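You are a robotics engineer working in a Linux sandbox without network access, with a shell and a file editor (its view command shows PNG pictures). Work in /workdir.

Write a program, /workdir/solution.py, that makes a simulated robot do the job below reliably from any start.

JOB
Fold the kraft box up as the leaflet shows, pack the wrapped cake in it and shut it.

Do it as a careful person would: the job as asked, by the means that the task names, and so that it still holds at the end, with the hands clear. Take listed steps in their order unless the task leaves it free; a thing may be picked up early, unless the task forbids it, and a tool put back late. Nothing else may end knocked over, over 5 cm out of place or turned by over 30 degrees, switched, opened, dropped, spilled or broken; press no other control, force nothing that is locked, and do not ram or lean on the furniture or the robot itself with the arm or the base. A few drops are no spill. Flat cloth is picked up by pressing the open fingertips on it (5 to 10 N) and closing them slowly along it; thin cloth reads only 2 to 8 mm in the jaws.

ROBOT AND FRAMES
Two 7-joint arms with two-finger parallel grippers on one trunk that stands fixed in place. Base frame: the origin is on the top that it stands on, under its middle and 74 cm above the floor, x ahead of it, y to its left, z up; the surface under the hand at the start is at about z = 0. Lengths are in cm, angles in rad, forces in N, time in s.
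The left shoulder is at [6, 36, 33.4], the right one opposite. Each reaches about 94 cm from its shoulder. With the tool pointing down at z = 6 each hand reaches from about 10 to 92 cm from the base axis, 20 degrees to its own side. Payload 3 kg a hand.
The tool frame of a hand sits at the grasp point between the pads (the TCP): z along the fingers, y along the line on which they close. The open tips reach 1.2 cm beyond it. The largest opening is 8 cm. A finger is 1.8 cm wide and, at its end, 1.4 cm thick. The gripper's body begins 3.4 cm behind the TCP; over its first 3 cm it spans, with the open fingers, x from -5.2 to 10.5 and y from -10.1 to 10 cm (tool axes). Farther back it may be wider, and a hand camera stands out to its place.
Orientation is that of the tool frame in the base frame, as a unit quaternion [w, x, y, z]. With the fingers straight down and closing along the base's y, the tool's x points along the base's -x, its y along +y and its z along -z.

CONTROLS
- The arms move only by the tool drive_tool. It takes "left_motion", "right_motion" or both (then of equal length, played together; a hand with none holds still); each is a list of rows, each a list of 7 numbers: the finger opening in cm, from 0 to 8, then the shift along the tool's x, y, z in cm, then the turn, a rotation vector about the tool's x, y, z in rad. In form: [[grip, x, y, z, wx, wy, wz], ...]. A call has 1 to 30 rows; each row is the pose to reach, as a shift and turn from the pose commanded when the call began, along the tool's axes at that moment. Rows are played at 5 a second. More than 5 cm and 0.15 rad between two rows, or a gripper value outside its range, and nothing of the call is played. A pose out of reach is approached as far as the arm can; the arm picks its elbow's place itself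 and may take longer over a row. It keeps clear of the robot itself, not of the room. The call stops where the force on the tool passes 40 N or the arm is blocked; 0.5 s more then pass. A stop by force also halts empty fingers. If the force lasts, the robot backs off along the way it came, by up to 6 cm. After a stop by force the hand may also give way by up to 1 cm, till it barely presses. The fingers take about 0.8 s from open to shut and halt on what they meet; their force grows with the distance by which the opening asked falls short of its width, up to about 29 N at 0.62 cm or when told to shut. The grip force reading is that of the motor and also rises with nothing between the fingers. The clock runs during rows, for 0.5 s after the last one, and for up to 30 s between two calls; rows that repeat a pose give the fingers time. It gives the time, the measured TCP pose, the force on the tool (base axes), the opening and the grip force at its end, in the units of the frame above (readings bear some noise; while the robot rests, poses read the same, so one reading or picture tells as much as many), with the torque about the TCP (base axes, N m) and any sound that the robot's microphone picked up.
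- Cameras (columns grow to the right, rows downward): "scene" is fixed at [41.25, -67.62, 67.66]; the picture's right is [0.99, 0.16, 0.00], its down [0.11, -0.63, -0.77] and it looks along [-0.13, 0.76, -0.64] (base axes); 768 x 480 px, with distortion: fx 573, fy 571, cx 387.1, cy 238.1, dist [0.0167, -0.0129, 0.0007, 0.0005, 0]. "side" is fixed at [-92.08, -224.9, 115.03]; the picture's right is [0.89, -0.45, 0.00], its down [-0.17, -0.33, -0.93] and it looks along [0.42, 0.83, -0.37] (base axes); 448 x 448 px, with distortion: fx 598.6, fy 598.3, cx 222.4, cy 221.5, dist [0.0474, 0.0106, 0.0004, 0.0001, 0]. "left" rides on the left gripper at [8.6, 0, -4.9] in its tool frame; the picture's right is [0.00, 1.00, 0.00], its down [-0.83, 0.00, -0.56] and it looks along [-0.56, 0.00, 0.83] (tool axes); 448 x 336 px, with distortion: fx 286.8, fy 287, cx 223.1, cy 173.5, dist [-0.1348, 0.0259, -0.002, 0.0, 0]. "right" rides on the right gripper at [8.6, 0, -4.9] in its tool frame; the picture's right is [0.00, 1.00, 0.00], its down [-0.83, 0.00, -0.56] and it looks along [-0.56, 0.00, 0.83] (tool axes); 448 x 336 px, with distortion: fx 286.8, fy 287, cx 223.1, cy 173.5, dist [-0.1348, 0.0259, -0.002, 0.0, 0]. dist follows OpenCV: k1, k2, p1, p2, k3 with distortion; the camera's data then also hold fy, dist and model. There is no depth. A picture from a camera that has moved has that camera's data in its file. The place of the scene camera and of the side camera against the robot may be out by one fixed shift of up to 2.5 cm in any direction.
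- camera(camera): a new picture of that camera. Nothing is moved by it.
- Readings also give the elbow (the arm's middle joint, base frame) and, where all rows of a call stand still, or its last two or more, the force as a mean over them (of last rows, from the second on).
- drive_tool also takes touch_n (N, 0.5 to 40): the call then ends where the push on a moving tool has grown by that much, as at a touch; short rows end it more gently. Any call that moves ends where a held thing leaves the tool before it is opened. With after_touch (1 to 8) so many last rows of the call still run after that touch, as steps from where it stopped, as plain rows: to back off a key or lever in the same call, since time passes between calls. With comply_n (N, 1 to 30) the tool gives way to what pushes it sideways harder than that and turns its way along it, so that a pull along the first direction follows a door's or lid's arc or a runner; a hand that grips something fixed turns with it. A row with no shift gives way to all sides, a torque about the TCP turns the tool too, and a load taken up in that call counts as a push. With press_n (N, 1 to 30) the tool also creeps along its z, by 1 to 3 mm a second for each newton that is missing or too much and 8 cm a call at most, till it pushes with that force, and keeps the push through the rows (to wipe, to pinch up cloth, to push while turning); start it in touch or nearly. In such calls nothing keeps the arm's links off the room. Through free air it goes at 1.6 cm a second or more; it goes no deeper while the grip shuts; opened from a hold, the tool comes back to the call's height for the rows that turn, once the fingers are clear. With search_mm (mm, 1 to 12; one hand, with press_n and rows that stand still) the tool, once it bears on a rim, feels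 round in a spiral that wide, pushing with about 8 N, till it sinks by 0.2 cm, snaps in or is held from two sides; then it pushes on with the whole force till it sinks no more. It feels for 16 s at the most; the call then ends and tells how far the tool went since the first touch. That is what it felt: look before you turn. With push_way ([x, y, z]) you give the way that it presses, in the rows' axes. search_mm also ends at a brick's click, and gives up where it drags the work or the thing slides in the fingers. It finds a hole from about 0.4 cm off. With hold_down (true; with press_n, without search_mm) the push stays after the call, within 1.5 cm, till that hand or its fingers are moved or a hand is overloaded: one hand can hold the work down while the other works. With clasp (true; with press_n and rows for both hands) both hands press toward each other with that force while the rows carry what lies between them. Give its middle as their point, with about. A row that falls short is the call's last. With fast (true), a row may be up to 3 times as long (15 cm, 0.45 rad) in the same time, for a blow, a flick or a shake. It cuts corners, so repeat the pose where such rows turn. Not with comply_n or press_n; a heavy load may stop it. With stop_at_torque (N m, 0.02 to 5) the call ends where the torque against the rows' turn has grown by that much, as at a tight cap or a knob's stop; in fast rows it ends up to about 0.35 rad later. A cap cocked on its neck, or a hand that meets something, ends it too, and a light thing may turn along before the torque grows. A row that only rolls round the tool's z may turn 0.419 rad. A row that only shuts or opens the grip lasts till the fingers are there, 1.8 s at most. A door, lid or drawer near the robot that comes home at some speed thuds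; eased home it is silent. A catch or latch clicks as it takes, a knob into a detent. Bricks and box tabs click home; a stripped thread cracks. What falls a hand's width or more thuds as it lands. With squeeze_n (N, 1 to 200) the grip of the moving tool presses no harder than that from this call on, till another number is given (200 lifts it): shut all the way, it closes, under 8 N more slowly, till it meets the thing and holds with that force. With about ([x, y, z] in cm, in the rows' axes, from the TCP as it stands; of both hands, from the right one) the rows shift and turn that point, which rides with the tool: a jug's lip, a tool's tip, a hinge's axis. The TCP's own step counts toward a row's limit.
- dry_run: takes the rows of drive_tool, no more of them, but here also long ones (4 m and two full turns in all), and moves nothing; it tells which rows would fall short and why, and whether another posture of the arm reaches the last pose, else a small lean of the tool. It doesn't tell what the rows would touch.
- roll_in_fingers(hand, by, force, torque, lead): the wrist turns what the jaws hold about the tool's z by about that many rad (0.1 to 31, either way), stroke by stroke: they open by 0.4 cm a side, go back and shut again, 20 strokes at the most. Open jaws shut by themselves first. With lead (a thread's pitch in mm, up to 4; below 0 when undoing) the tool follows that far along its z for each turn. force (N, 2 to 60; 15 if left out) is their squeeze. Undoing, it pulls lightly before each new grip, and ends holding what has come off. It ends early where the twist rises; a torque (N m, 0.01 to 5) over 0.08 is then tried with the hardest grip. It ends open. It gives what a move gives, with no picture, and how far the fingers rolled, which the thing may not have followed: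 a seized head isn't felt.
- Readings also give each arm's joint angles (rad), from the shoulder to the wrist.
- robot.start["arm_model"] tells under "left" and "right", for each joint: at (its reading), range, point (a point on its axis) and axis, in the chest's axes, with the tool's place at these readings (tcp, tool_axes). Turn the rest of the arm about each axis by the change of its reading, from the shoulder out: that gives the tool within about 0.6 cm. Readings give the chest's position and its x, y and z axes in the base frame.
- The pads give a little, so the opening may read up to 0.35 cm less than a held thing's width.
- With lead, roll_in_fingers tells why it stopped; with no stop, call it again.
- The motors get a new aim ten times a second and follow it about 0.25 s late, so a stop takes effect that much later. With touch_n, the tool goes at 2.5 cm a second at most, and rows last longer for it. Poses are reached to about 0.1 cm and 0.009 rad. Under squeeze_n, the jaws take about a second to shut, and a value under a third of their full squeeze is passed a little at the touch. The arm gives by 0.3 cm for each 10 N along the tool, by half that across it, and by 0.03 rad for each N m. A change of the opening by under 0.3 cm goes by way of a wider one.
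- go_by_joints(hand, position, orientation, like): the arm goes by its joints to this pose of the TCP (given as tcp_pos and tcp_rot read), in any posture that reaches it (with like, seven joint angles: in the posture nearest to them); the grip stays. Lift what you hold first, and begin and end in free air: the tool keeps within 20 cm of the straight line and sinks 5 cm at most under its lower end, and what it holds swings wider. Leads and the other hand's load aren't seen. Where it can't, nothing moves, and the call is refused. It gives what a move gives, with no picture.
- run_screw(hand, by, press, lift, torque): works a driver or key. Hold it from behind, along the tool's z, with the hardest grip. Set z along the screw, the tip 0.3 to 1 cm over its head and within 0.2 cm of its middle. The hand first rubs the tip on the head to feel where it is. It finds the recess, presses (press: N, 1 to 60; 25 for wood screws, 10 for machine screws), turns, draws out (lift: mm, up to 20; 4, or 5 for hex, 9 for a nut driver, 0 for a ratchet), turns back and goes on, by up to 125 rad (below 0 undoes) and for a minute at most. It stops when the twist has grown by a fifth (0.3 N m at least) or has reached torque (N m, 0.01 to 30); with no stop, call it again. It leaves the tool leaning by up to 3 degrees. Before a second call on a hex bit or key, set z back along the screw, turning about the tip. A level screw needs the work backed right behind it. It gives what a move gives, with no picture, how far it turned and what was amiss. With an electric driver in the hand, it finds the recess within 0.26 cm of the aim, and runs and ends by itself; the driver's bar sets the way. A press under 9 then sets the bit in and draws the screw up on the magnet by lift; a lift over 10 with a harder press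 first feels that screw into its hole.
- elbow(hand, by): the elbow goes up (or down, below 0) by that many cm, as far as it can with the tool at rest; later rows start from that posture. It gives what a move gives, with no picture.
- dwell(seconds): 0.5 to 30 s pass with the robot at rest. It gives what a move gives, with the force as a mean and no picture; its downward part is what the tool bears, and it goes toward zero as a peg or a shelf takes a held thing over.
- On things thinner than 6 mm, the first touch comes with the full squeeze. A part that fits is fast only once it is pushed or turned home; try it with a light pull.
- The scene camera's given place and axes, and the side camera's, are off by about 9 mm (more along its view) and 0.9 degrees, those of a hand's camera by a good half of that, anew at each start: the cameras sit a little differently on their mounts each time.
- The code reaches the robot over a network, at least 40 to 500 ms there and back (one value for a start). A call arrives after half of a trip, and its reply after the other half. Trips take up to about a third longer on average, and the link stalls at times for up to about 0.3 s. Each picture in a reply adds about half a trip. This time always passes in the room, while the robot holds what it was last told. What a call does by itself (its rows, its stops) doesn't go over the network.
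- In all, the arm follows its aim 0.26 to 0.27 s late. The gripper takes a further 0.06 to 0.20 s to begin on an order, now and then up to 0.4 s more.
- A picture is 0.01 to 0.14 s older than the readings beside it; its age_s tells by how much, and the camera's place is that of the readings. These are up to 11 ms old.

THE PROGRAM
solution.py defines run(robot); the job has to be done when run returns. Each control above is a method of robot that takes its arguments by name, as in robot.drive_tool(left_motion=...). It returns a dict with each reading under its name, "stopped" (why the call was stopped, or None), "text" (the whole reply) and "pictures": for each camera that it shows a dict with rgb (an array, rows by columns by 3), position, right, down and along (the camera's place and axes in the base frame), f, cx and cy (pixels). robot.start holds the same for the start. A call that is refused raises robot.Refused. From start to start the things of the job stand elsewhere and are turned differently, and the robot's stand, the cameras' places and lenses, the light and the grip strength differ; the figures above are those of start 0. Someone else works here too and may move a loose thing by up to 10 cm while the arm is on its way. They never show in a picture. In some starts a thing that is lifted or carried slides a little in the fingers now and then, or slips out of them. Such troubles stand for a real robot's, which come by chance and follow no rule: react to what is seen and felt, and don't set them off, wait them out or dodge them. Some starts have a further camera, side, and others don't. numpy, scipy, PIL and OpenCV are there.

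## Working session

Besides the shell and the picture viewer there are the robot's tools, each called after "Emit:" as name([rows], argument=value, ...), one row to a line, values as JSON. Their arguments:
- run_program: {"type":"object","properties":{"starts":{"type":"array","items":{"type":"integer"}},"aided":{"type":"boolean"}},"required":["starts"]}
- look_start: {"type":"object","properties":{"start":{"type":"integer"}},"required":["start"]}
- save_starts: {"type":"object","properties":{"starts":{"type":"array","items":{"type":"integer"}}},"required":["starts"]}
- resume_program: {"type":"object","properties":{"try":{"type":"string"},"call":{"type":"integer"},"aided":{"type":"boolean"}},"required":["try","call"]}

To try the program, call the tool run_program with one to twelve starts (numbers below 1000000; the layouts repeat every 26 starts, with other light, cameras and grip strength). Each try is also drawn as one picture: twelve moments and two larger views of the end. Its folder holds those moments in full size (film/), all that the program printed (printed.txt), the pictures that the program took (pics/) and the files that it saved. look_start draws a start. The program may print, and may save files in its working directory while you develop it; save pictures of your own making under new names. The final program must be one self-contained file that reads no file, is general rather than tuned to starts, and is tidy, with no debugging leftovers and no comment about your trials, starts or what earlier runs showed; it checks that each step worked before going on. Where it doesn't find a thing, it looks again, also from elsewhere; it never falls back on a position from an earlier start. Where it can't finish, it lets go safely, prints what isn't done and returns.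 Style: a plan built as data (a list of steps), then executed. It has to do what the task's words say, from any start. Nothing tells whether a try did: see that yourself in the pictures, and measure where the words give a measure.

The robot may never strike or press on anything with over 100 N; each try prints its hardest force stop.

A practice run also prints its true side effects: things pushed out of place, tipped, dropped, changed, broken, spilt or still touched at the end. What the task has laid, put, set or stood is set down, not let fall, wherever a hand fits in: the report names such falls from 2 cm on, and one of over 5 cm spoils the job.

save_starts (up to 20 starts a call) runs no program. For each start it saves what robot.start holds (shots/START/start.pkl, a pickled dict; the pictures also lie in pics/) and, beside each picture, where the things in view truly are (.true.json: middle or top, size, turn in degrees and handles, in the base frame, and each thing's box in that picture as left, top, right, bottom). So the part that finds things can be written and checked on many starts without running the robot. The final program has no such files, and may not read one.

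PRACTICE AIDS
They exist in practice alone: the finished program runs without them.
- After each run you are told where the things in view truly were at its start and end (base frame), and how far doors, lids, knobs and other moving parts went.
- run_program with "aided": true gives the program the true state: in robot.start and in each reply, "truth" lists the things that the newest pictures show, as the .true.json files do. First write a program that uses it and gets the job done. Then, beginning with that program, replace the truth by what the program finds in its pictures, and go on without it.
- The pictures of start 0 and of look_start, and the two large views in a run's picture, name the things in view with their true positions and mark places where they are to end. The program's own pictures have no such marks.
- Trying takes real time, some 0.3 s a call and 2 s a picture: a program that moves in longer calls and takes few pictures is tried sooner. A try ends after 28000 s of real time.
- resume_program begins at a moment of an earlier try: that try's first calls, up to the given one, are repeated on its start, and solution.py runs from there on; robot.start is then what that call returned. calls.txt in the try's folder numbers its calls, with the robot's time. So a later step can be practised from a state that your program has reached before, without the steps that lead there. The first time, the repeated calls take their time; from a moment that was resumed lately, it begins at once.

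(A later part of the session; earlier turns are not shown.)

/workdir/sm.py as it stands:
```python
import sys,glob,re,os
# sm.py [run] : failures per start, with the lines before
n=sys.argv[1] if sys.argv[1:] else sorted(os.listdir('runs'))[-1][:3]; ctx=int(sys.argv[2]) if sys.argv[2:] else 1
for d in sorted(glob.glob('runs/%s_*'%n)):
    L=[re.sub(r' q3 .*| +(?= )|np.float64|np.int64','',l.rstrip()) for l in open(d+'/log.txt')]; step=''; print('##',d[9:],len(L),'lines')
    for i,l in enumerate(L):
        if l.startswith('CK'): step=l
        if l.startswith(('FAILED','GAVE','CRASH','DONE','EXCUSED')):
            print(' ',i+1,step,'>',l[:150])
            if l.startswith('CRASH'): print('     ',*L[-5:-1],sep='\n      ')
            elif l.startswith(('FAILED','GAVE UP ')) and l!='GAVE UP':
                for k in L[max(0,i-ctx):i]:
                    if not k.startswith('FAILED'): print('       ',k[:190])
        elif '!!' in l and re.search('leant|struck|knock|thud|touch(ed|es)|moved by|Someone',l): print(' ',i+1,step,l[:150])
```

Emit:
run_program(starts=[94,78,80,85,104,114,115,120,106,126,108,111], aided=true)

```text
start 94: the program ran to its end; ended at 1275 s after 634 calls; force stops 0; side effects: none; picture: runs/072_start94/film.png
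truly, at the start (base frame, cm): kraft box middle [12.8, 15.9, 0.1], turned -79.0 degrees; wrapped cake middle [20.6, -29.4, 2.7], turned 15.0 degrees; kraft box inside top [13.2, 15.9, 0.2], turned -79.0 degrees; box leaflet middle [56.9, 21.3, 13.3], turned -80.0 degrees; kraft box tuck flap middle [40.8, 21.5, 0.1], turned to -0.0 degrees (shut 90.0, open 0.0); kraft box left lid wing middle [29.8, 30.0, 0.1], turned to 0.0 degrees (shut 90.0, open 0.0); kraft box lid middle [31.7, 19.6, 0.1], turned to -0.0 degrees (shut 90.0, open 0.0); kraft box right lid wing middle [33.9, 9.4, 0.1], turned to 0.0 degrees (shut 90.0, open 0.0); kraft box left back ear middle [20.0, 28.6, 0.1], turned to 0.0 degrees (shut 90.0, open 0.0); kraft box back wall middle [22.3, 17.8, 0.1], turned to -0.0 degrees (shut 90.0, open 0.0); kraft box right back ear middle [24.4, 6.9, 0.1], turned to 0.0 degrees (shut 90.0, open 0.0)
truly, at the end (base frame, cm): kraft box middle [36.8, 9.3, 0.1], turned -162.0 degrees; wrapped cake middle [36.4, 9.2, 2.5], turned -77.0 degrees; kraft box inside top [36.9, 8.9, 0.2], turned -162.0 degrees; yellow t-shirt middle [30.0, -59.3, 1.1]; cake tray middle [20.6, -29.4, 0.6], turned 15.0 degrees
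truly, parts that move: kraft box tuck flap turns from 90 (shut) to 0 (open) degrees: -0 at the start, -0 to 108.3 on the way, 81.8 at the end; kraft box left lid wing turns from 90 (shut) to 0 (open) degrees: 0 at the start, -61.4 to 159.6 on the way, 92.1 at the end; kraft box lid turns from 90 (shut) to 0 (open) degrees: -0 at the start, -137.7 to 97.4 on the way, 97.3 at the end; kraft box right lid wing turns from 90 (shut) to 0 (open) degrees: 0 at the start, -16.1 to 164.9 on the way, 94.8 at the end; kraft box left back ear turns from 90 (shut) to 0 (open) degrees: 0 at the start, -2.8 to 132.5 on the way, 89.5 at the end; kraft box back wall turns from 90 (shut) to 0 (open) degrees: -0 at the start, -0.1 to 139.7 on the way, 84.7 at the end; kraft box right back ear turns from 90 (shut) to 0 (open) degrees: 0 at the start, -2.8 to 130.7 on the way, 89.5 at the end; kraft box left inner wall turns from 90 (shut) to 0 (open) degrees: 0 at the start, 0 to 108.1 on the way, 92.4 at the end

start 78: the program ran to its end; ended at 1332 s after 656 calls; force stops 0; side effects: none; picture: runs/072_start78/film.png
truly, at the start (base frame, cm): kraft box middle [13.4, 13.0, 0.1], turned -93.0 degrees; wrapped cake middle [21.4, -25.2, 2.7], turned 12.0 degrees; kraft box inside top [13.8, 13.0, 0.2], turned -93.0 degrees; box leaflet middle [60.4, 10.8, 13.3], turned -88.0 degrees; kraft box left lid wing middle [33.2, 22.5, 0.1], turned to 0.0 degrees (shut 90.0, open 0.0); kraft box tuck flap middle [41.9, 11.6, 0.1], turned to -0.0 degrees (shut 90.0, open 0.0); kraft box lid middle [32.6, 12.0, 0.1], turned to -0.0 degrees (shut 90.0, open 0.0); kraft box left back ear middle [23.4, 23.6, 0.1], turned to 0.0 degrees (shut 90.0, open 0.0); kraft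 box back wall middle [23.1, 12.5, 0.1], turned to -0.0 degrees (shut 90.0, open 0.0); kraft box left inner wall middle [14.3, 32.8, 0.1], turned to 0.0 degrees (shut 90.0, open 0.0); kraft box right lid wing middle [32.2, 1.5, 0.1], turned to 0.0 degrees (shut 90.0, open 0.0); kraft box left wall top middle [14.1, 29.0, 0.1], turned to 0.0 degrees (shut 90.0, open 0.0); kraft box left outer wall middle [13.9, 25.2, 0.1], turned to -0.0 degrees (shut 90.0, open 0.0)
truly, at the end (base frame, cm): kraft box middle [28.6, 11.6, 0.1], turned -141.0 degrees; wrapped cake middle [28.4, 11.6, 2.5], turned -51.0 degrees; yellow t-shirt middle [30.0, -59.3, 1.1]; kraft box left wall top middle [35.2, 16.9, 7.3], turned to 87.4 degrees (shut 90.0, open 0.0); red t-shirt middle [9.0, -59.3, 1.1]; cake tray middle [21.2, -25.3, 0.6], turned 13.0 degrees; kraft box left outer wall middle [35.3, 17.0, 3.7], turned to 89.6 degrees (shut 90.0, open 0.0)
truly, parts that move: kraft box left lid wing turns from 90 (shut) to 0 (open) degrees: 0 at the start, -22.7 to 163.5 on the way, 94.2 at the end; kraft box tuck flap turns from 90 (shut) to 0 (open) degrees: -0 at the start, -0 to 112.4 on the way, 83.4 at the end; kraft box lid turns from 90 (shut) to 0 (open) degrees: -0 at the start, -138 to 95.9 on the way, 95.9 at the end; kraft box left back ear turns from 90 (shut) to 0 (open) degrees: 0 at the start, -4.2 to 133.7 on the way, 89.5 at the end; kraft box back wall turns from 90 (shut) to 0 (open) degrees: -0 at the start, -0.1 to 141.2 on the way, 86.1 at the end; kraft box left inner wall turns from 90 (shut) to 0 (open) degrees: 0 at the start, 0 to 106.8 on the way, 92 at the end; kraft box right lid wing turns from 90 (shut) to 0 (open) degrees: 0 at the start, -14.7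 to 164.8 on the way, 94.8 at the end; kraft box left wall top turns from 90 (shut) to 0 (open) degrees: 0 at the start, 0 to 93.8 on the way, 87.4 at the end

start 80: the program ran to its end; ended at 1276 s after 645 calls; force stops 0; side effects: none; picture: runs/072_start80/film.png
truly, at the start (base frame, cm): kraft box middle [11.3, -17.8, 0.1], turned 115.0 degrees; wrapped cake middle [11.5, 18.1, 2.7], turned 95.0 degrees; kraft box inside top [10.9, -18.0, 0.2], turned 115.0 degrees; kraft box left inner wall middle [19.5, -35.9, 0.1], turned to 0.0 degrees (shut 90.0, open 0.0); kraft box left wall top middle [17.9, -32.4, 0.1], turned to 0.0 degrees (shut 90.0, open 0.0)
truly, at the end (base frame, cm): kraft box middle [21.9, -6.2, 0.1], turned -55.0 degrees; wrapped cake middle [21.8, -6.4, 2.5], turned 34.0 degrees; kraft box inside top [22.2, -6.0, 0.2], turned -55.0 degrees; red t-shirt middle [16.0, 54.3, 1.1]
truly, parts that move: kraft box left inner wall turns from 90 (shut) to 0 (open) degrees: 0 at the start, -2.1 to 110 on the way, 91.7 at the end; kraft box left wall top turns from 90 (shut) to 0 (open) degrees: 0 at the start, -2.2 to 92.4 on the way, 87.7 at the end; kraft box left outer wall turns from 90 (shut) to 0 (open) degrees: -0 at the start, -4.9 to 90.3 on the way, 89.6 at the end; kraft box left front ear turns from 90 (shut) to 0 (open) degrees: -0 at the start, -35.3 to 139.1 on the way, 89.6 at the end; kraft box right inner wall turns from 90 (shut) to 0 (open) degrees: 0 at the start, 0 to 109.8 on the way, 91.9 at the end; kraft box right front ear turns from 90 (shut) to 0 (open) degrees: -0 at the start, -27.2 to 140.5 on the way, 89.6 at the end; kraft box right wall top turns from 90 (shut) to 0 (open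) degrees: 0 at the start, 0 to 88.4 on the way, 87.5 at the end; kraft box right outer wall turns from 90 (shut) to 0 (open) degrees: 0 at the start, -2 to 90.4 on the way, 89.6 at the end

start 85: the program ran to its end; ended at 1428 s after 663 calls; force stops 0; side effects: none; picture: runs/072_start85/film.png
truly, at the start (base frame, cm): kraft box middle [10.7, -17.4, 0.1], turned 100.0 degrees; wrapped cake middle [19.2, 17.6, 2.7], turned -173.0 degrees; kraft box inside top [10.3, -17.5, 0.2], turned 100.0 degrees; kraft box front wall middle [20.2, -15.8, 0.1], turned to 0.0 degrees (shut 90.0, open 0.0)
truly, at the end (base frame, cm): kraft box middle [21.9, -10.6, 0.1], turned -74.0 degrees; wrapped cake middle [21.5, -10.6, 2.5], turned -163.0 degrees; kraft box inside top [22.3, -10.5, 0.2], turned -74.0 degrees; red t-shirt middle [16.0, 54.3, 1.1]; kraft box right wall top middle [24.2, -18.6, 7.3], turned to 88.5 degrees (shut 90.0, open 0.0); kraft box right outer wall middle [24.3, -18.8, 3.7], turned to 89.6 degrees (shut 90.0, open 0.0); kraft box right inner wall middle [24.1, -18.3, 3.8], turned to 90.9 degrees (shut 90.0, open 0.0); kraft box right back ear middle [27.8, -17.6, 3.8], turned to 89.5 degrees (shut 90.0, open 0.0); kraft box right front ear middle [21.0, -19.5, 3.5], turned to 89.6 degrees (shut 90.0, open 0.0)
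truly, parts that move: kraft box front wall turns from 90 (shut) to 0 (open) degrees: 0 at the start, 0 to 152.9 on the way, 90.1 at the end; kraft box left inner wall turns from 90 (shut) to 0 (open) degrees: 0 at the start, -12 to 108.5 on the way, 90.2 at the end; kraft box left front ear turns from 90 (shut) to 0 (open) degrees: -0 at the start, -33.5 to 139.8 on the way, 89.6 at the end; kraft box left wall top turns from 90 (shut) to 0 (open) degrees: 0 at the start, -11.3 to 91.5 on the way, 89.3 at the end; kraft box left outer wall turns from 90 (shut) to 0 (open) degrees: -0 at the start, -1.5 to 90.5 on the way, 89.6 at the end; kraft box right inner wall turns from 90 (shut) to 0 (open) degrees: 0 at the start, 0 to 108.7 on the way, 90.9 at the end; kraft box right wall top turns from 90 (shut) to 0 (open) degrees: 0 at the start, 0 to 89.8 on the way, 88.5 at the end; kraft box right outer wall turns from 90 (shut) to 0 (open) degrees: 0 at the start, -2.1 to 90.4 on the way, 89.6 at the end

start 104: the program ran to its end; ended at 1227 s after 612 calls; force stops 0; side effects: none; picture: runs/072_start104/film.png
truly, at the start (base frame, cm): kraft box middle [13.3, 13.0, 0.1], turned -93.0 degrees; wrapped cake middle [21.4, -25.2, 2.7], turned 12.0 degrees; kraft box inside top [13.7, 13.0, 0.2], turned -93.0 degrees; box leaflet middle [60.3, 10.9, 13.3], turned -88.0 degrees; kraft box tuck flap middle [41.9, 11.6, 0.1], turned to -0.0 degrees (shut 90.0, open 0.0); kraft box right lid wing middle [32.2, 1.6, 0.1], turned to 0.0 degrees (shut 90.0, open 0.0); kraft box lid middle [32.6, 12.0, 0.1], turned to -0.0 degrees (shut 90.0, open 0.0); kraft box left lid wing middle [33.2, 22.5, 0.1], turned to 0.0 degrees (shut 90.0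, open 0.0); kraft box right back ear middle [22.3, 1.5, 0.1], turned to 0.0 degrees (shut 90.0, open 0.0)
truly, at the end (base frame, cm): kraft box middle [29.1, 6.1, 0.1], turned -30.0 degrees; wrapped cake middle [28.7, 6.0, 2.5], turned -120.0 degrees; kraft box inside top [29.3, 6.4, 0.2], turned -30.0 degrees; yellow t-shirt middle [30.0, -59.3, 1.1]; red t-shirt middle [9.0, -59.3, 1.1]; cake tray middle [21.4, -25.2, 0.6], turned 12.0 degrees
truly, parts that move: kraft box tuck flap turns from 90 (shut) to 0 (open) degrees: -0 at the start, -0 to 115.4 on the way, 82.8 at the end; kraft box right lid wing turns from 90 (shut) to 0 (open) degrees: 0 at the start, -16.1 to 162.3 on the way, 93.5 at the end; kraft box lid turns from 90 (shut) to 0 (open) degrees: -0 at the start, -137.7 to 96.5 on the way, 96.5 at the end; kraft box left lid wing turns from 90 (shut) to 0 (open) degrees: 0 at the start, -21.6 to 161.1 on the way, 93 at the end; kraft box right back ear turns from 90 (shut) to 0 (open) degrees: 0 at the start, -4 to 129.5 on the way, 89.5 at the end; kraft box left inner wall turns from 90 (shut) to 0 (open) degrees: 0 at the start, 0 to 106.3 on the way, 92.1 at the end; kraft box left back ear turns from 90 (shut) to 0 (open) degrees: 0 at the start, -4 to 136.6 on the way, 89.5 at the end; kraft box left wall top turns from 90 (shut) to 0 (open) degrees: 0 at the start, 0 to 92.7 on the way, 87.4 at the end

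start 114: the program ran to its end; ended at 295 s after 114 calls; force stops 0; side effects: none; picture: runs/072_start114/film.png
truly, at the start (base frame, cm): kraft box middle [9.9, -14.8, 0.1], turned 87.0 degrees; wrapped cake middle [0.3, 20.0, 2.7], turned -116.0 degrees; kraft box inside top [9.5, -14.7, 0.2], turned 87.0 degrees; kraft box left front ear middle [18.9, -26.3, 0.1], turned to -0.0 degrees (shut 90.0, open 0.0); kraft box left inner wall middle [9.0, -34.6, 0.1], turned to 0.0 degrees (shut 90.0, open 0.0); kraft box left wall top middle [9.1, -30.8, 0.1], turned to 0.0 degrees (shut 90.0, open 0.0); kraft box left outer wall middle [9.3, -27.0, 0.1], turned to -0.0 degrees (shut 90.0, open 0.0); kraft box front wall middle [19.5, -15.2, 0.1], turned to 0.0 degrees (shut 90.0, open 0.0)
truly, at the end (base frame, cm): kraft box middle [18.9, -17.0, 0.1], turned 87.0 degrees; wrapped cake middle [0.3, 20.0, 2.7], turned -116.0 degrees; kraft box inside top [18.5, -17.0, 0.2], turned 87.0 degrees; kraft box front wall middle [26.9, -17.5, 3.1], turned to 58.6 degrees (shut 90.0, open 0.0); kraft box right front ear middle [27.5, -6.4, 3.0], turned to 0.0 degrees (shut 90.0, open 0.0); kraft box left front ear middle [26.2, -28.5, 3.0], turned to 0.0 degrees (shut 90.0, open 0.0); kraft box right outer wall middle [19.6, -4.8, 0.1], turned to 0.0 degrees (shut 90.0, open 0.0); kraft box left outer wall middle [18.3, -29.2, 0.1], turned to 0.0 degrees (shut 90.0, open 0.0); kraft box right wall top middle [19.9, -1.0, 0.1], turned to 0.0 degrees (shut 90.0, open 0.0); kraft box back wall middle [9.3, -16.5, 0.1], turned to -0.0 degrees (shut 90.0, open 0.0); kraft box left wall top middle [18.0, -33.0, 0.1], turned to -0.0 degrees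 (shut 90.0, open 0.0); kraft box right inner wall middle [20.1, 2.8, 0.1], turned to 0.0 degrees (shut 90.0, open 0.0); kraft box right back ear middle [10.1, -5.4, 0.1], turned to 0.0 degrees (shut 90.0, open 0.0); kraft box left back ear middle [8.8, -27.5, 0.1], turned to 0.0 degrees (shut 90.0, open 0.0); kraft box left inner wall middle [17.8, -36.8, 0.1], turned to -0.0 degrees (shut 90.0, open 0.0); kraft box lid middle [-0.3, -15.9, 0.1], turned to 0.0 degrees (shut 90.0, open 0.0)
truly, parts that move: kraft box left front ear turns from 90 (shut) to 0 (open) degrees: -0 at the start, -0 to -0 on the way, 0 at the end; kraft box left inner wall turns from 90 (shut) to 0 (open) degrees: 0 at the start, 0 to 0 on the way, -0 at the end; kraft box left wall top turns from 90 (shut) to 0 (open) degrees: 0 at the start, 0 to 0 on the way, -0 at the end; kraft box left outer wall turns from 90 (shut) to 0 (open) degrees: -0 at the start, -0 to -0 on the way, 0 at the end; kraft box front wall turns from 90 (shut) to 0 (open) degrees: 0 at the start, 0 to 104.5 on the way, 58.6 at the end; kraft box right front ear turns from 90 (shut) to 0 (open) degrees: -0 at the start, -0 to -0 on the way, 0 at the end; kraft box right wall top turns from 90 (shut) to 0 (open) degrees: 0 at the start, 0 to 0 on the way, 0 at the end; kraft box right inner wall turns from 90 (shut) to 0 (open) degrees: 0 at the start, 0 to 0 on the way, 0 at the end

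start 115: the program ran to its end; ended at 1344 s after 667 calls; force stops 0; side effects: none; picture: runs/072_start115/film.png
truly, at the start (base frame, cm): kraft box middle [8.7, -18.4, 0.1], turned 98.0 degrees; wrapped cake middle [13.9, 19.2, 2.7], turned -124.0 degrees; kraft box inside top [8.3, -18.4, 0.2], turned 98.0 degrees; kraft box left front ear middle [19.7, -28.0, 0.1], turned to -0.0 degrees (shut 90.0, open 0.0); kraft box left inner wall middle [11.4, -38.0, 0.1], turned to 0.0 degrees (shut 90.0, open 0.0)
truly, at the end (base frame, cm): kraft box middle [21.4, -13.1, 0.1], turned -85.0 degrees; wrapped cake middle [21.2, -13.5, 2.5], turned -173.0 degrees; kraft box inside top [21.8, -13.1, 0.2], turned -85.0 degrees; red t-shirt middle [16.0, 54.3, 1.1]; kraft box right wall top middle [22.0, -21.5, 7.3], turned to 86.6 degrees (shut 90.0, open 0.0); kraft box right back ear middle [25.7, -21.2, 3.7], turned to 89.5 degrees (shut 90.0, open 0.0); kraft box right outer wall middle [22.1, -21.7, 3.7], turned to 89.6 degrees (shut 90.0, open 0.0); kraft box right lid wing middle [22.7, -20.7, 4.3], turned to 93.1 degrees (shut 90.0, open 0.0); kraft box right inner wall middle [22.0, -21.2, 3.8], turned to 92.8 degrees (shut 90.0, open 0.0); kraft box right front ear middle [14.3, -24.2, 3.5], turned to -38.7 degrees (shut 90.0, open 0.0)
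truly, parts that move: kraft box left front ear turns from 90 (shut) to 0 (open) degrees: -0 at the start, -34.9 to 139.6 on the way, 89.5 at the end; kraft box left inner wall turns from 90 (shut) to 0 (open) degrees: 0 at the start, -2.4 to 123.4 on the way, 93.2 at the end; kraft box left wall top turns from 90 (shut) to 0 (open) degrees: 0 at the start, -2.6 to 88.1 on the way, 86.2 at the end; kraft box right front ear turns from 90 (shut) to 0 (open) degrees: -0 at the start, -47.8 to -0 on the way, -38.7 at the end; kraft box right wall top turns from 90 (shut) to 0 (open) degrees: 0 at the start, 0 to 88.1 on the way, 86.6 at the end; kraft box right inner wall turns from 90 (shut) to 0 (open) degrees: 0 at the start, 0 to 109 on the way, 92.8 at the end; kraft box right outer wall turns from 90 (shut) to 0 (open) degrees: 0 at the start, -2.3 to 92.4 on the way, 89.6 at the end; kraft box front wall turns from 90 (shut) to 0 (open) degrees: 0 at the start, 0 to 151.4 on the way, 87.7 at the end

start 120: the program ran to its end; ended at 1523 s after 748 calls; force stops 3, the hardest at 49 N; side effects: none; picture: runs/072_start120/film.png
truly, at the start (base frame, cm): kraft box middle [12.8, 15.9, 0.1], turned -79.0 degrees; wrapped cake middle [20.6, -29.4, 2.7], turned 15.0 degrees; kraft box inside top [13.2, 15.9, 0.2], turned -79.0 degrees; box leaflet middle [56.9, 21.3, 13.3], turned -80.0 degrees; kraft box tuck flap middle [40.8, 21.5, 0.1], turned to -0.0 degrees (shut 90.0, open 0.0); kraft box left lid wing middle [29.8, 30.0, 0.1], turned to 0.0 degrees (shut 90.0, open 0.0); kraft box lid middle [31.7, 19.6, 0.1], turned to -0.0 degrees (shut 90.0, open 0.0); kraft box right lid wing middle [33.9, 9.4, 0.1], turned to 0.0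 degrees (shut 90.0, open 0.0); kraft box left back ear middle [20.0, 28.6, 0.1], turned to 0.0 degrees (shut 90.0, open 0.0)
truly, at the end (base frame, cm): kraft box middle [39.7, -15.7, 0.1], turned -4.0 degrees; wrapped cake middle [39.1, -16.3, 2.5], turned 84.0 degrees; kraft box inside top [39.7, -15.3, 0.2], turned -4.0 degrees; yellow t-shirt middle [30.0, -59.3, 1.1]; cake tray middle [18.6, -30.4, 0.6], turned 22.0 degrees; kraft box front wall middle [39.2, -21.8, 3.7], turned to 91.0 degrees (shut 90.0, open 0.0); kraft box tuck flap middle [39.3, -21.3, 3.6], turned to 82.2 degrees (shut 90.0, open 0.0); red t-shirt middle [9.0, -59.3, 1.1]; kraft box left wall top middle [31.3, -15.1, 7.3], turned to 86.9 degrees (shut 90.0, open 0.0); kraft box left front ear middle [31.1, -18.4, 3.5], turned to 89.6 degrees (shut 90.0, open 0.0); kraft box lid middle [39.7, -15.0, 7.1], turned to 97.0 degrees (shut 90.0, open 0.0)
truly, parts that move: kraft box tuck flap turns from 90 (shut) to 0 (open) degrees: -0 at the start, -0 to 107.5 on the way, 82.2 at the end; kraft box left lid wing turns from 90 (shut) to 0 (open) degrees: 0 at the start, -59.4 to 159.5 on the way, 92.2 at the end; kraft box lid turns from 90 (shut) to 0 (open) degrees: -0 at the start, -135.7 to 97 on the way, 97 at the end; kraft box right lid wing turns from 90 (shut) to 0 (open) degrees: 0 at the start, -16.2 to 162.2 on the way, 93.2 at the end; kraft box left back ear turns from 90 (shut) to 0 (open) degrees: 0 at the start, -1.8 to 129.5 on the way, 89.5 at the end; kraft box left inner wall turns from 90 (shut) to 0 (open) degrees: 0 at the start, 0 to 108.5 on the way, 92.6 at the end; kraft box back wall turns from 90 (shut) to 0 (open) degrees: -0 at the start, -0.1 to 138.9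 on the way, 85 at the end; kraft box left wall top turns from 90 (shut) to 0 (open) degrees: 0 at the start, 0 to 91.6 on the way, 86.9 at the end

start 106: the program ran to its end; ended at 1375 s after 684 calls; force stops 0; side effects: layer cake on the floor; layer cake was dropped, not set down; wrapped cake was let fall 73 cm into its place; picture: runs/072_start106/film.png
truly, at the start (base frame, cm): kraft box middle [11.3, -17.8, 0.1], turned 115.0 degrees; wrapped cake middle [11.5, 18.1, 2.7], turned 95.0 degrees; kraft box inside top [10.9, -18.0, 0.2], turned 115.0 degrees; kraft box left inner wall middle [19.5, -35.9, 0.1], turned to 0.0 degrees (shut 90.0, open 0.0); kraft box left wall top middle [17.9, -32.4, 0.1], turned to 0.0 degrees (shut 90.0, open 0.0); kraft box left front ear middle [24.5, -24.0, 0.1], turned to -0.0 degrees (shut 90.0, open 0.0); kraft box left outer wall middle [16.3, -28.9, 0.1], turned to -0.0 degrees (shut 90.0, open 0.0); kraft box left back ear middle [7.2, -31.9, 0.1], turned to 0.0 degrees (shut 90.0, open 0.0)
truly, at the end (base frame, cm): kraft box middle [20.7, -6.7, 0.1], turned -157.0 degrees; wrapped cake middle [13.6, 83.3, -71.2], turned 58.0 degrees; kraft box inside top [20.9, -7.1, 0.2], turned -157.0 degrees; kraft box tuck flap middle [28.6, -25.5, 9.9], turned to 55.9 degrees (shut 90.0, open 0.0); kraft box lid middle [25.5, -18.3, 7.3], turned to -86.7 degrees (shut 90.0, open 0.0); kraft box right lid wing middle [15.9, -22.4, 6.8], turned to -10.5 degrees (shut 90.0, open 0.0); kraft box left lid wing middle [35.2, -14.4, 6.4], turned to -17.2 degrees (shut 90.0, open 0.0)
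truly, parts that move: kraft box left inner wall turns from 90 (shut) to 0 (open) degrees: 0 at the start, -1.5 to 109.3 on the way, 91.7 at the end; kraft box left wall top turns from 90 (shut) to 0 (open) degrees: 0 at the start, -1.6 to 93.6 on the way, 87.8 at the end; kraft box left front ear turns from 90 (shut) to 0 (open) degrees: -0 at the start, -35.4 to 139.9 on the way, 89.5 at the end; kraft box left outer wall turns from 90 (shut) to 0 (open) degrees: -0 at the start, -4.1 to 90.3 on the way, 89.6 at the end; kraft box left back ear turns from 90 (shut) to 0 (open) degrees: 0 at the start, -4.4 to 138.1 on the way, 89.5 at the end; kraft box front wall turns from 90 (shut) to 0 (open) degrees: 0 at the start, 0 to 151.3 on the way, 84.7 at the end; kraft box right front ear turns from 90 (shut) to 0 (open) degrees: -0 at the start, -24.7 to 139.8 on the way, 89.5 at the end; kraft box right outer wall turns from 90 (shut) to 0 (open) degrees: 0 at the start, -1.7 to 90.6 on the way, 89.6 at the end

start 126: the program ran to its end; ended at 1289 s after 610 calls; force stops 0; side effects: none; picture: runs/072_start126/film.png
truly, at the start (base frame, cm): kraft box middle [10.7, 18.4, 0.1], turned 100.0 degrees; wrapped cake middle [15.7, 58.2, 2.7], turned -150.0 degrees; kraft box inside top [10.3, 18.3, 0.2], turned 100.0 degrees; red t-shirt middle [16.0, 94.3, 1.1]; yellow t-shirt middle [-5.0, 94.3, 1.1]; cake tray middle [15.7, 58.2, 0.6], turned -150.0 degrees
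truly, at the end (base frame, cm): kraft box middle [19.7, -4.8, 0.1], turned -44.0 degrees; wrapped cake middle [19.3, -5.1, 2.5], turned 47.0 degrees; kraft box inside top [20.0, -4.5, 0.2], turned -44.0 degrees; cake tray middle [15.7, 58.2, 0.6], turned -150.0 degrees
truly, parts that move: kraft box right front ear turns from 90 (shut) to 0 (open) degrees: -0 at the start, -23.7 to 139.5 on the way, 89.6 at the end; kraft box right inner wall turns from 90 (shut) to 0 (open) degrees: 0 at the start, -0.2 to 109.3 on the way, 91.8 at the end; kraft box left inner wall turns from 90 (shut) to 0 (open) degrees: 0 at the start, -0.1 to 109.1 on the way, 90.2 at the end; kraft box left wall top turns from 90 (shut) to 0 (open) degrees: 0 at the start, 0 to 90.5 on the way, 89.2 at the end; kraft box left front ear turns from 90 (shut) to 0 (open) degrees: -0 at the start, -35.8 to 139.5 on the way, 89.5 at the end; kraft box left outer wall turns from 90 (shut) to 0 (open) degrees: -0 at the start, -0 to 90.3 on the way, 89.6 at the end; kraft box left back ear turns from 90 (shut) to 0 (open) degrees: 0 at the start, -6.4 to 131.3 on the way, 89.5 at the end; kraft box front wall turns from 90 (shut) to 0 (open) degrees: 0 at the start, 0 to 150.9 on the way, 89.5 at the end

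start 108: the program ran to its end; ended at 1397 s after 645 calls; force stops 0; side effects: none; picture: runs/072_start108/film.png
truly, at the start (base frame, cm): kraft box middle [13.6, -17.1, 0.1], turned 62.0 degrees; wrapped cake middle [6.4, 18.5, 2.7], turned 79.0 degrees; kraft box inside top [13.3, -16.9, 0.2], turned 62.0 degrees; kraft box left front ear middle [16.7, -31.4, 0.1], turned to -0.0 degrees (shut 90.0, open 0.0); kraft box front wall middle [22.1, -21.7, 0.1], turned to 0.0 degrees (shut 90.0, open 0.0)
truly, at the end (base frame, cm): kraft box middle [19.2, -3.5, 0.1], turned -115.0 degrees; wrapped cake middle [19.2, -3.6, 2.5], turned -25.0 degrees; kraft box inside top [19.6, -3.6, 0.2], turned -115.0 degrees; red t-shirt middle [16.0, 54.3, 1.1]
truly, parts that move: kraft box left front ear turns from 90 (shut) to 0 (open) degrees: -0 at the start, -35.3 to 138.9 on the way, 89.5 at the end; kraft box front wall turns from 90 (shut) to 0 (open) degrees: 0 at the start, 0 to 151.3 on the way, 89.5 at the end; kraft box right front ear turns from 90 (shut) to 0 (open) degrees: -0 at the start, -24.8 to 139.9 on the way, 89.6 at the end; kraft box right inner wall turns from 90 (shut) to 0 (open) degrees: 0 at the start, 0 to 109.1 on the way, 92 at the end; kraft box right wall top turns from 90 (shut) to 0 (open) degrees: 0 at the start, 0 to 92.9 on the way, 87.4 at the end; kraft box right outer wall turns from 90 (shut) to 0 (open) degrees: 0 at the start, -2.9 to 90.3 on the way, 89.6 at the end; kraft box right back ear turns from 90 (shut) to 0 (open) degrees: 0 at the start, -5.5 to 134.5 on the way, 89.5 at the end; kraft box right lid wing turns from 90 (shut) to 0 (open) degrees: 0 at the start, -20.7 to 159.8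 on the way, 92.2 at the end

start 111: the program ran to its end; ended at 1649 s after 842 calls; force stops 0; side effects: kraft flap is still touched; picture: runs/072_start111/film.png
truly, at the start (base frame, cm): kraft box middle [10.7, -17.4, 0.1], turned 100.0 degrees; wrapped cake middle [19.2, 17.6, 2.7], turned -173.0 degrees; kraft box inside top [10.3, -17.5, 0.2], turned 100.0 degrees; kraft box left front ear middle [22.0, -26.7, 0.1], turned to -0.0 degrees (shut 90.0, open 0.0); kraft box left inner wall middle [14.1, -36.9, 0.1], turned to 0.0 degrees (shut 90.0, open 0.0); kraft box left wall top middle [13.4, -33.2, 0.1], turned to 0.0 degrees (shut 90.0, open 0.0); kraft box left outer wall middle [12.8, -29.4, 0.1], turned to -0.0 degrees (shut 90.0, open 0.0)
truly, at the end (base frame, cm): kraft box middle [23.0, -3.5, 0.1], turned -11.0 degrees; wrapped cake middle [19.2, 17.6, 2.7], turned -173.0 degrees; kraft box inside top [23.0, -3.1, 0.2], turned -11.0 degrees; kraft box tuck flap middle [26.3, 14.1, 15.3], turned to 51.2 degrees (shut 90.0, open 0.0); kraft box right back ear middle [32.6, -1.8, 3.6], turned to 71.8 degrees (shut 90.0, open 0.0); kraft box right outer wall middle [34.9, -5.8, -0.3], turned to -7.2 degrees (shut 90.0, open 0.0); kraft box right front ear middle [32.4, -12.6, 3.5], turned to -15.8 degrees (shut 90.0, open 0.0); kraft box right inner wall middle [39.4, -6.6, 2.9], turned to 59.2 degrees (shut 90.0, open 0.0); kraft box right wall top middle [38.6, -6.5, -0.7], turned to 28.6 degrees (shut 90.0, open 0.0); kraft box front wall middle [21.8, -9.8, 3.6], turned to 84.2 degrees (shut 90.0, open 0.0); kraft box lid middle [25.1, 7.9, 9.7], turned to -65.9 degrees (shut 90.0, open 0.0); kraft box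 back wall middle [24.1, 2.5, 3.7], turned to 89.7 degrees (shut 90.0, open 0.0); kraft box right lid wing middle [35.4, 6.1, 9.7], turned to -0.8 degrees (shut 90.0, open 0.0); kraft box left inner wall middle [15.0, -2.0, 3.8], turned to 92.3 degrees (shut 90.0, open 0.0); kraft box left wall top middle [14.7, -1.9, 7.3], turned to 87.1 degrees (shut 90.0, open 0.0); kraft box left outer wall middle [14.5, -1.9, 3.7], turned to 89.6 degrees (shut 90.0, open 0.0)
truly, parts that move: kraft box left front ear turns from 90 (shut) to 0 (open) degrees: -0 at the start, -33.5 to 140.4 on the way, 89.5 at the end; kraft box left inner wall turns from 90 (shut) to 0 (open) degrees: 0 at the start, -0.1 to 109.2 on the way, 92.3 at the end; kraft box left wall top turns from 90 (shut) to 0 (open) degrees: 0 at the start, -0.1 to 88 on the way, 87.1 at the end; kraft box left outer wall turns from 90 (shut) to 0 (open) degrees: -0 at the start, -1.1 to 90.6 on the way, 89.6 at the end; kraft box right front ear turns from 90 (shut) to 0 (open) degrees: -0 at the start, -47.4 to -0 on the way, -15.8 at the end; kraft box front wall turns from 90 (shut) to 0 (open) degrees: 0 at the start, 0 to 152.2 on the way, 84.2 at the end; kraft box right wall top turns from 90 (shut) to 0 (open) degrees: 0 at the start, -0.1 to 60.4 on the way, 28.6 at the end; kraft box right inner wall turns from 90 (shut) to 0 (open) degrees: 0 at the start, -0.8 to 109.4 on the way, 59.2 at the end
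```

```bash
cd /workdir; python3 sm.py 072 1 | sed -E 's/CK ([0-9]+) ([a-z_]+) \{[^>]*\}/CK \1 \2/' | cut -c1-200 | head -90; grep -h "tension\|slack" runs/072_*/log.txt | awk '{printf "%s ", $NF}'
```

```text
## start104 518 lines
  376 CK 412 lower_cake > FAILED the cake is not between the fingers
         ?? arms 15.3 24/32 | l body 2.2 #2 at [ 14. -22. 12.] q [ 1.13 0.6 0.19 2.11 0.17 0.14 -0.6 ] | r body 19.8 #30 at [-12. -28. 60.] q [-0.43 -0.89 -0. 2.75 0. 1.28 -0.44]
  516 CK 565 shut_lid > DONE
## start106 663 lines
  361 CK 437 lower_cake > FAILED there is no free place to take a new grip on the cake
         cake 0.87 [-0.05 0.01 -0.25]
  384 CK 452 lower_cake  !! heard: thud, thud
  421 CK 452 lower_cake > FAILED the cake was not found
         cake 0.16 [ 13.65 -39.87 7.89]
  461 CK 504 lower_cake > FAILED the cake was not found
         cake 0.21 [ 2.99 -43.15 88.61]
  501 CK 534 lower_cake > FAILED the cake was not found
         cake 0.17 [ 3.25 -43.19 -89.71]
  541 CK 564 lower_cake > FAILED the cake was not found
         cake 0.23 [ 2.18 -42.64 88.99]
  581 CK 594 lower_cake > FAILED the cake was not found
         cake 0.17 [ 3.22 -43.22 -89.64]
  621 CK 624 lower_cake > FAILED the cake was not found
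         cake 0.18 [ 2.6 -42.88 -89.01]
  661 CK 654 lower_cake > FAILED the cake was not found
         cake 0.16 [ 3.23 -43.24 -89.63]
  662 CK 654 lower_cake > GAVE UP
## start108 501 lines
  499 CK 601 shut_lid > DONE
## start111 628 lines
  259 CK 308 turn_ear > FAILED the ear is not between the fingers
        349 feel r [12.5 -6.4 5.6] F [ 0. -1. 0.] g=5.00 | B=90 F=65 lfe=81 lw=-4 L=-87 rbe=72 rfe=-45 rw=-1 T=66 box [-0. -1.8 0.3] t0 t=734
  373 CK 442 roll_side > FAILED the side wall is not between the fingers
        500 squeezed r [8.4 0.1 4.7] F [-0. 1. 2.] g=0.00 | B=90 F=84 lfe=90 li=92 lw=-4 L=-65 rbe=78 rfe=-15 ri=108 rw=-1 rt=49 T=52 box [ 0.7 -0.9 0.2] t3 t=1005
  416 CK 514 roll_side > FAILED the side wall is not between the fingers
        557 squeezed r [8.3 0. 4.6] F [-1. 1. -1.] g=0.00 | B=90 F=84 li=92 lo=90 lt=87 L=-68 rbe=72 rfe=-15 ri=59 rw=-1 ro=-4 rt=29 T=53 box [-0.4 -0.4 -0.2] t1 t=1112
  462 CK 570 roll_side > FAILED the side wall is not between the fingers
        621 squeezed r [8.4 0. 4.7] F [-0. 1. 0.] g=0.00 | B=90 F=84 li=92 lo=90 lt=87 L=-65 rbe=72 rfe=-16 ri=59 rw=-1 ro=-5 rt=29 T=50 box [-0.3 -0.5 -1. ] t0 t=1234
  508 CK 636 roll_side > FAILED the side wall is not between the fingers
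        682 squeezed r [8.4 0. 4.7] F [-0. 0. 0.] g=0.00 | B=90 F=84 li=92 lw=-4 lt=87 L=-67 rbe=72 rfe=-16 ri=59 rw=-1 ro=-3 rt=29 T=53 box [-0.3 -0.5 -0.4] t1 t=1349
  548 CK 693 roll_side > FAILED the side wall is not between the fingers
        734 squeezed r [ 8.4 -0.1 4.6] F [ 1. -0. -1.] g=0.00 | B=90 F=84 lfe=90 li=92 lo=90 L=-66 rbe=72 rfe=-16 ri=59 rw=-1 ro=-3 rt=29 T=53 box [-0.2 -0.6 -0.2] t1 t=1443
  594 CK 744 roll_side > FAILED the side wall is not between the fingers
        802 squeezed r [8.4 0.1 4.6] F [-0. -0. 0.] g=0.00 | B=90 F=84 li=92 lw=-4 lt=87 L=-65 rbe=72 rfe=-16 ri=59 rw=-1 ro=-7 rt=29 T=50 box [-0.4 -0.7 -1. ] t0 t=1572
  626 CK 812 roll_side > FAILED the side wall is not between the fingers
        842 squeezed r [ 8.3 -0. 4.6] F [-0. 1. 0.] g=0.00 | B=90 F=84 li=92 lo=90 lt=87 L=-66 rbe=72 rfe=-16 ri=59 rw=-1 ro=-7 rt=29 T=51 box [-0.3 -0.3 -0.1] t0 t=1649
  627 CK 812 roll_side > GAVE UP
## start114 88 lines
  58 CK 100 lift_flap > FAILED there is no place with room for it
        CK 100 lift_flap
  62 CK 102 lift_flap > FAILED there is no place with room for it
        CK 102 lift_flap
  66 CK 104 lift_flap > FAILED there is no place with room for it
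        CK 104 lift_flap
  70 CK 106 lift_flap > FAILED there is no place with room for it
        CK 106 lift_flap
  74 CK 108 lift_flap > FAILED there is no place with room for it
        CK 108 lift_flap
  78 CK 110 lift_flap > FAILED there is no place with room for it
        CK 110 lift_flap
  82 CK 112 lift_flap > FAILED there is no place with room for it
        CK 112 lift_flap
  86 CK 114 lift_flap > FAILED there is no place with room for it
        CK 114 lift_flap
  87 CK 114 lift_flap > GAVE UP
## start115 538 lines
  263 CK 297 turn_ear > FAILED there is no clear way for an arm
        325 go r [ 4.6 20.4 12.7] F [ 1. -1. 0.] g=0.18 | B=73 F=86 lbe=76 lfe=81 lw=-10 L=-69 rbe=78 rw=-8 T=64 box [-0. 1.8 0.1] t0 t=684
  536 CK 619 shut_lid > DONE
## start120 619 lines
  49 CK 52 lift_flap > FAILED a hand was stopped on its way
         ?? arms 3.8 24/19 | l body 11.7 #23 at [30. 25. 22.] q [ 0.4 0.34 0. 2.8 0.05 -0. 0.54] | r body 1.3 #24 at [ 9. 0. 16.] q [ 1.54 0.64 -0.24 2.42 -0.14 -0.35 0.37]
  416 CK 455 lower_cake > FAILED something is in the way of the cake
         ?? arms 24.5 24/32 | l body 12.9 #24 at [17. -2. 30.] q [ 1.09 0.25 0. 2.47 -0. 0.42 -0.78] | r body 20.0 #30 at [-12. -28. 60.] q [-0.43 -0.89 -0.01 2.75 -0. 1.28 -0.44]
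  443 CK 515 lower_cake > FAILED the box has been moved
         fits find 5.88/0.17 *9.44/0.84 sd 0.26 err [-0.4 0.06 -0.41] rw+8 lbe-8
  497 CK 577 fold_wing > FAILED a hand was stopped on its way
         ?? arms 14.7 21/32 | l body 4.1 #21 at [ 15. -13. 32.] q [ 1.5 0.37 -0.2 2.36 -0.46 0.4 -2.95] | r body 19.8 #30 at [-12. -28. 60.] q [-0.43 -0.89 0. 2.75 0. 1.28 -0.43]
  500 CK 577 fold_wing > FAILED a hand was stopped on its way
         ?? arms 18.5 21/32 | l body 7.2 #21 at [ 21. -13. 33.] q [ 1.2 0.36 0.05 2.34 -0.14 0.42 -3.33] | r body 19.8 #30 at [-12. -28. 60.] q [-0.43 -0.89 0. 2.75 0. 1.28 -0.43]
  515 CK 595 fold_wing > FAILED a hand was stopped on its way
         ?? arms 23.9 32/21 | l body 19.9 #30 at [-12. 28. 60.] q [-0.43 -0.89 -0. 2.75 -0. 1.28 -0.43] | r body 6.4 #24 at [10. -4. 29.] q [ 1.79 0.16 -0.59 2.65 -0.3 0.82 -3.27]
  518 CK 595 fold_wing > FAILED a hand was stopped on its way
         ?? arms 24.9 32/21 | l body 19.9 #30 at [-12. 28. 60.] q [-0.43 -0.89 -0. 2.75 -0. 1.28 -0.43] | r body 7.5 #24 at [11. -4. 29.] q [ 1.75 0.16 -0.58 2.64 -0.26 0.82 -3.37]
  617 CK 705 shut_lid > DONE
## start126 460 lines
  458 CK 559 shut_lid > DONE
## start78 540 lines
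  395 CK 442 lower_cake > FAILED the cake is not between the fingers
         ?? arms 14.8 24/32 | l body 2.6 #2 at [ 14. -21. 14.] q [ 1.12 0.56 0.2 2.13 0.17 0.17 -0.59] | r body 19.9 #30 at [-12. -28. 60.] q [-0.43 -0.89 -0. 2.74 0. 1.28 -0.44]
  538 CK 609 shut_lid > DONE
## start80 518 lines
  373 CK 428 lower_cake > FAILED something is in the way of the cake
         ?? arms 59.0 30/32 | l body 19.9 #30 at [-12. 28. 60.] q [-0.43 -0.89 -0. 2.75 0. 1.28 -0.43] | r body 20.4 #10 at [ 15. -69. 14.] q [-1.36 0.16 0.23 2.65 0.2 0.62 -2.8 ]
3.2 2.1 0.7 1.5 1.1 1.7 2.9 1.6 2.7 0.4 3.0 2.5 0.7 2.0 2.9 2.9 3.9 1.4 3.4 1.2 1.6 0.4 
```

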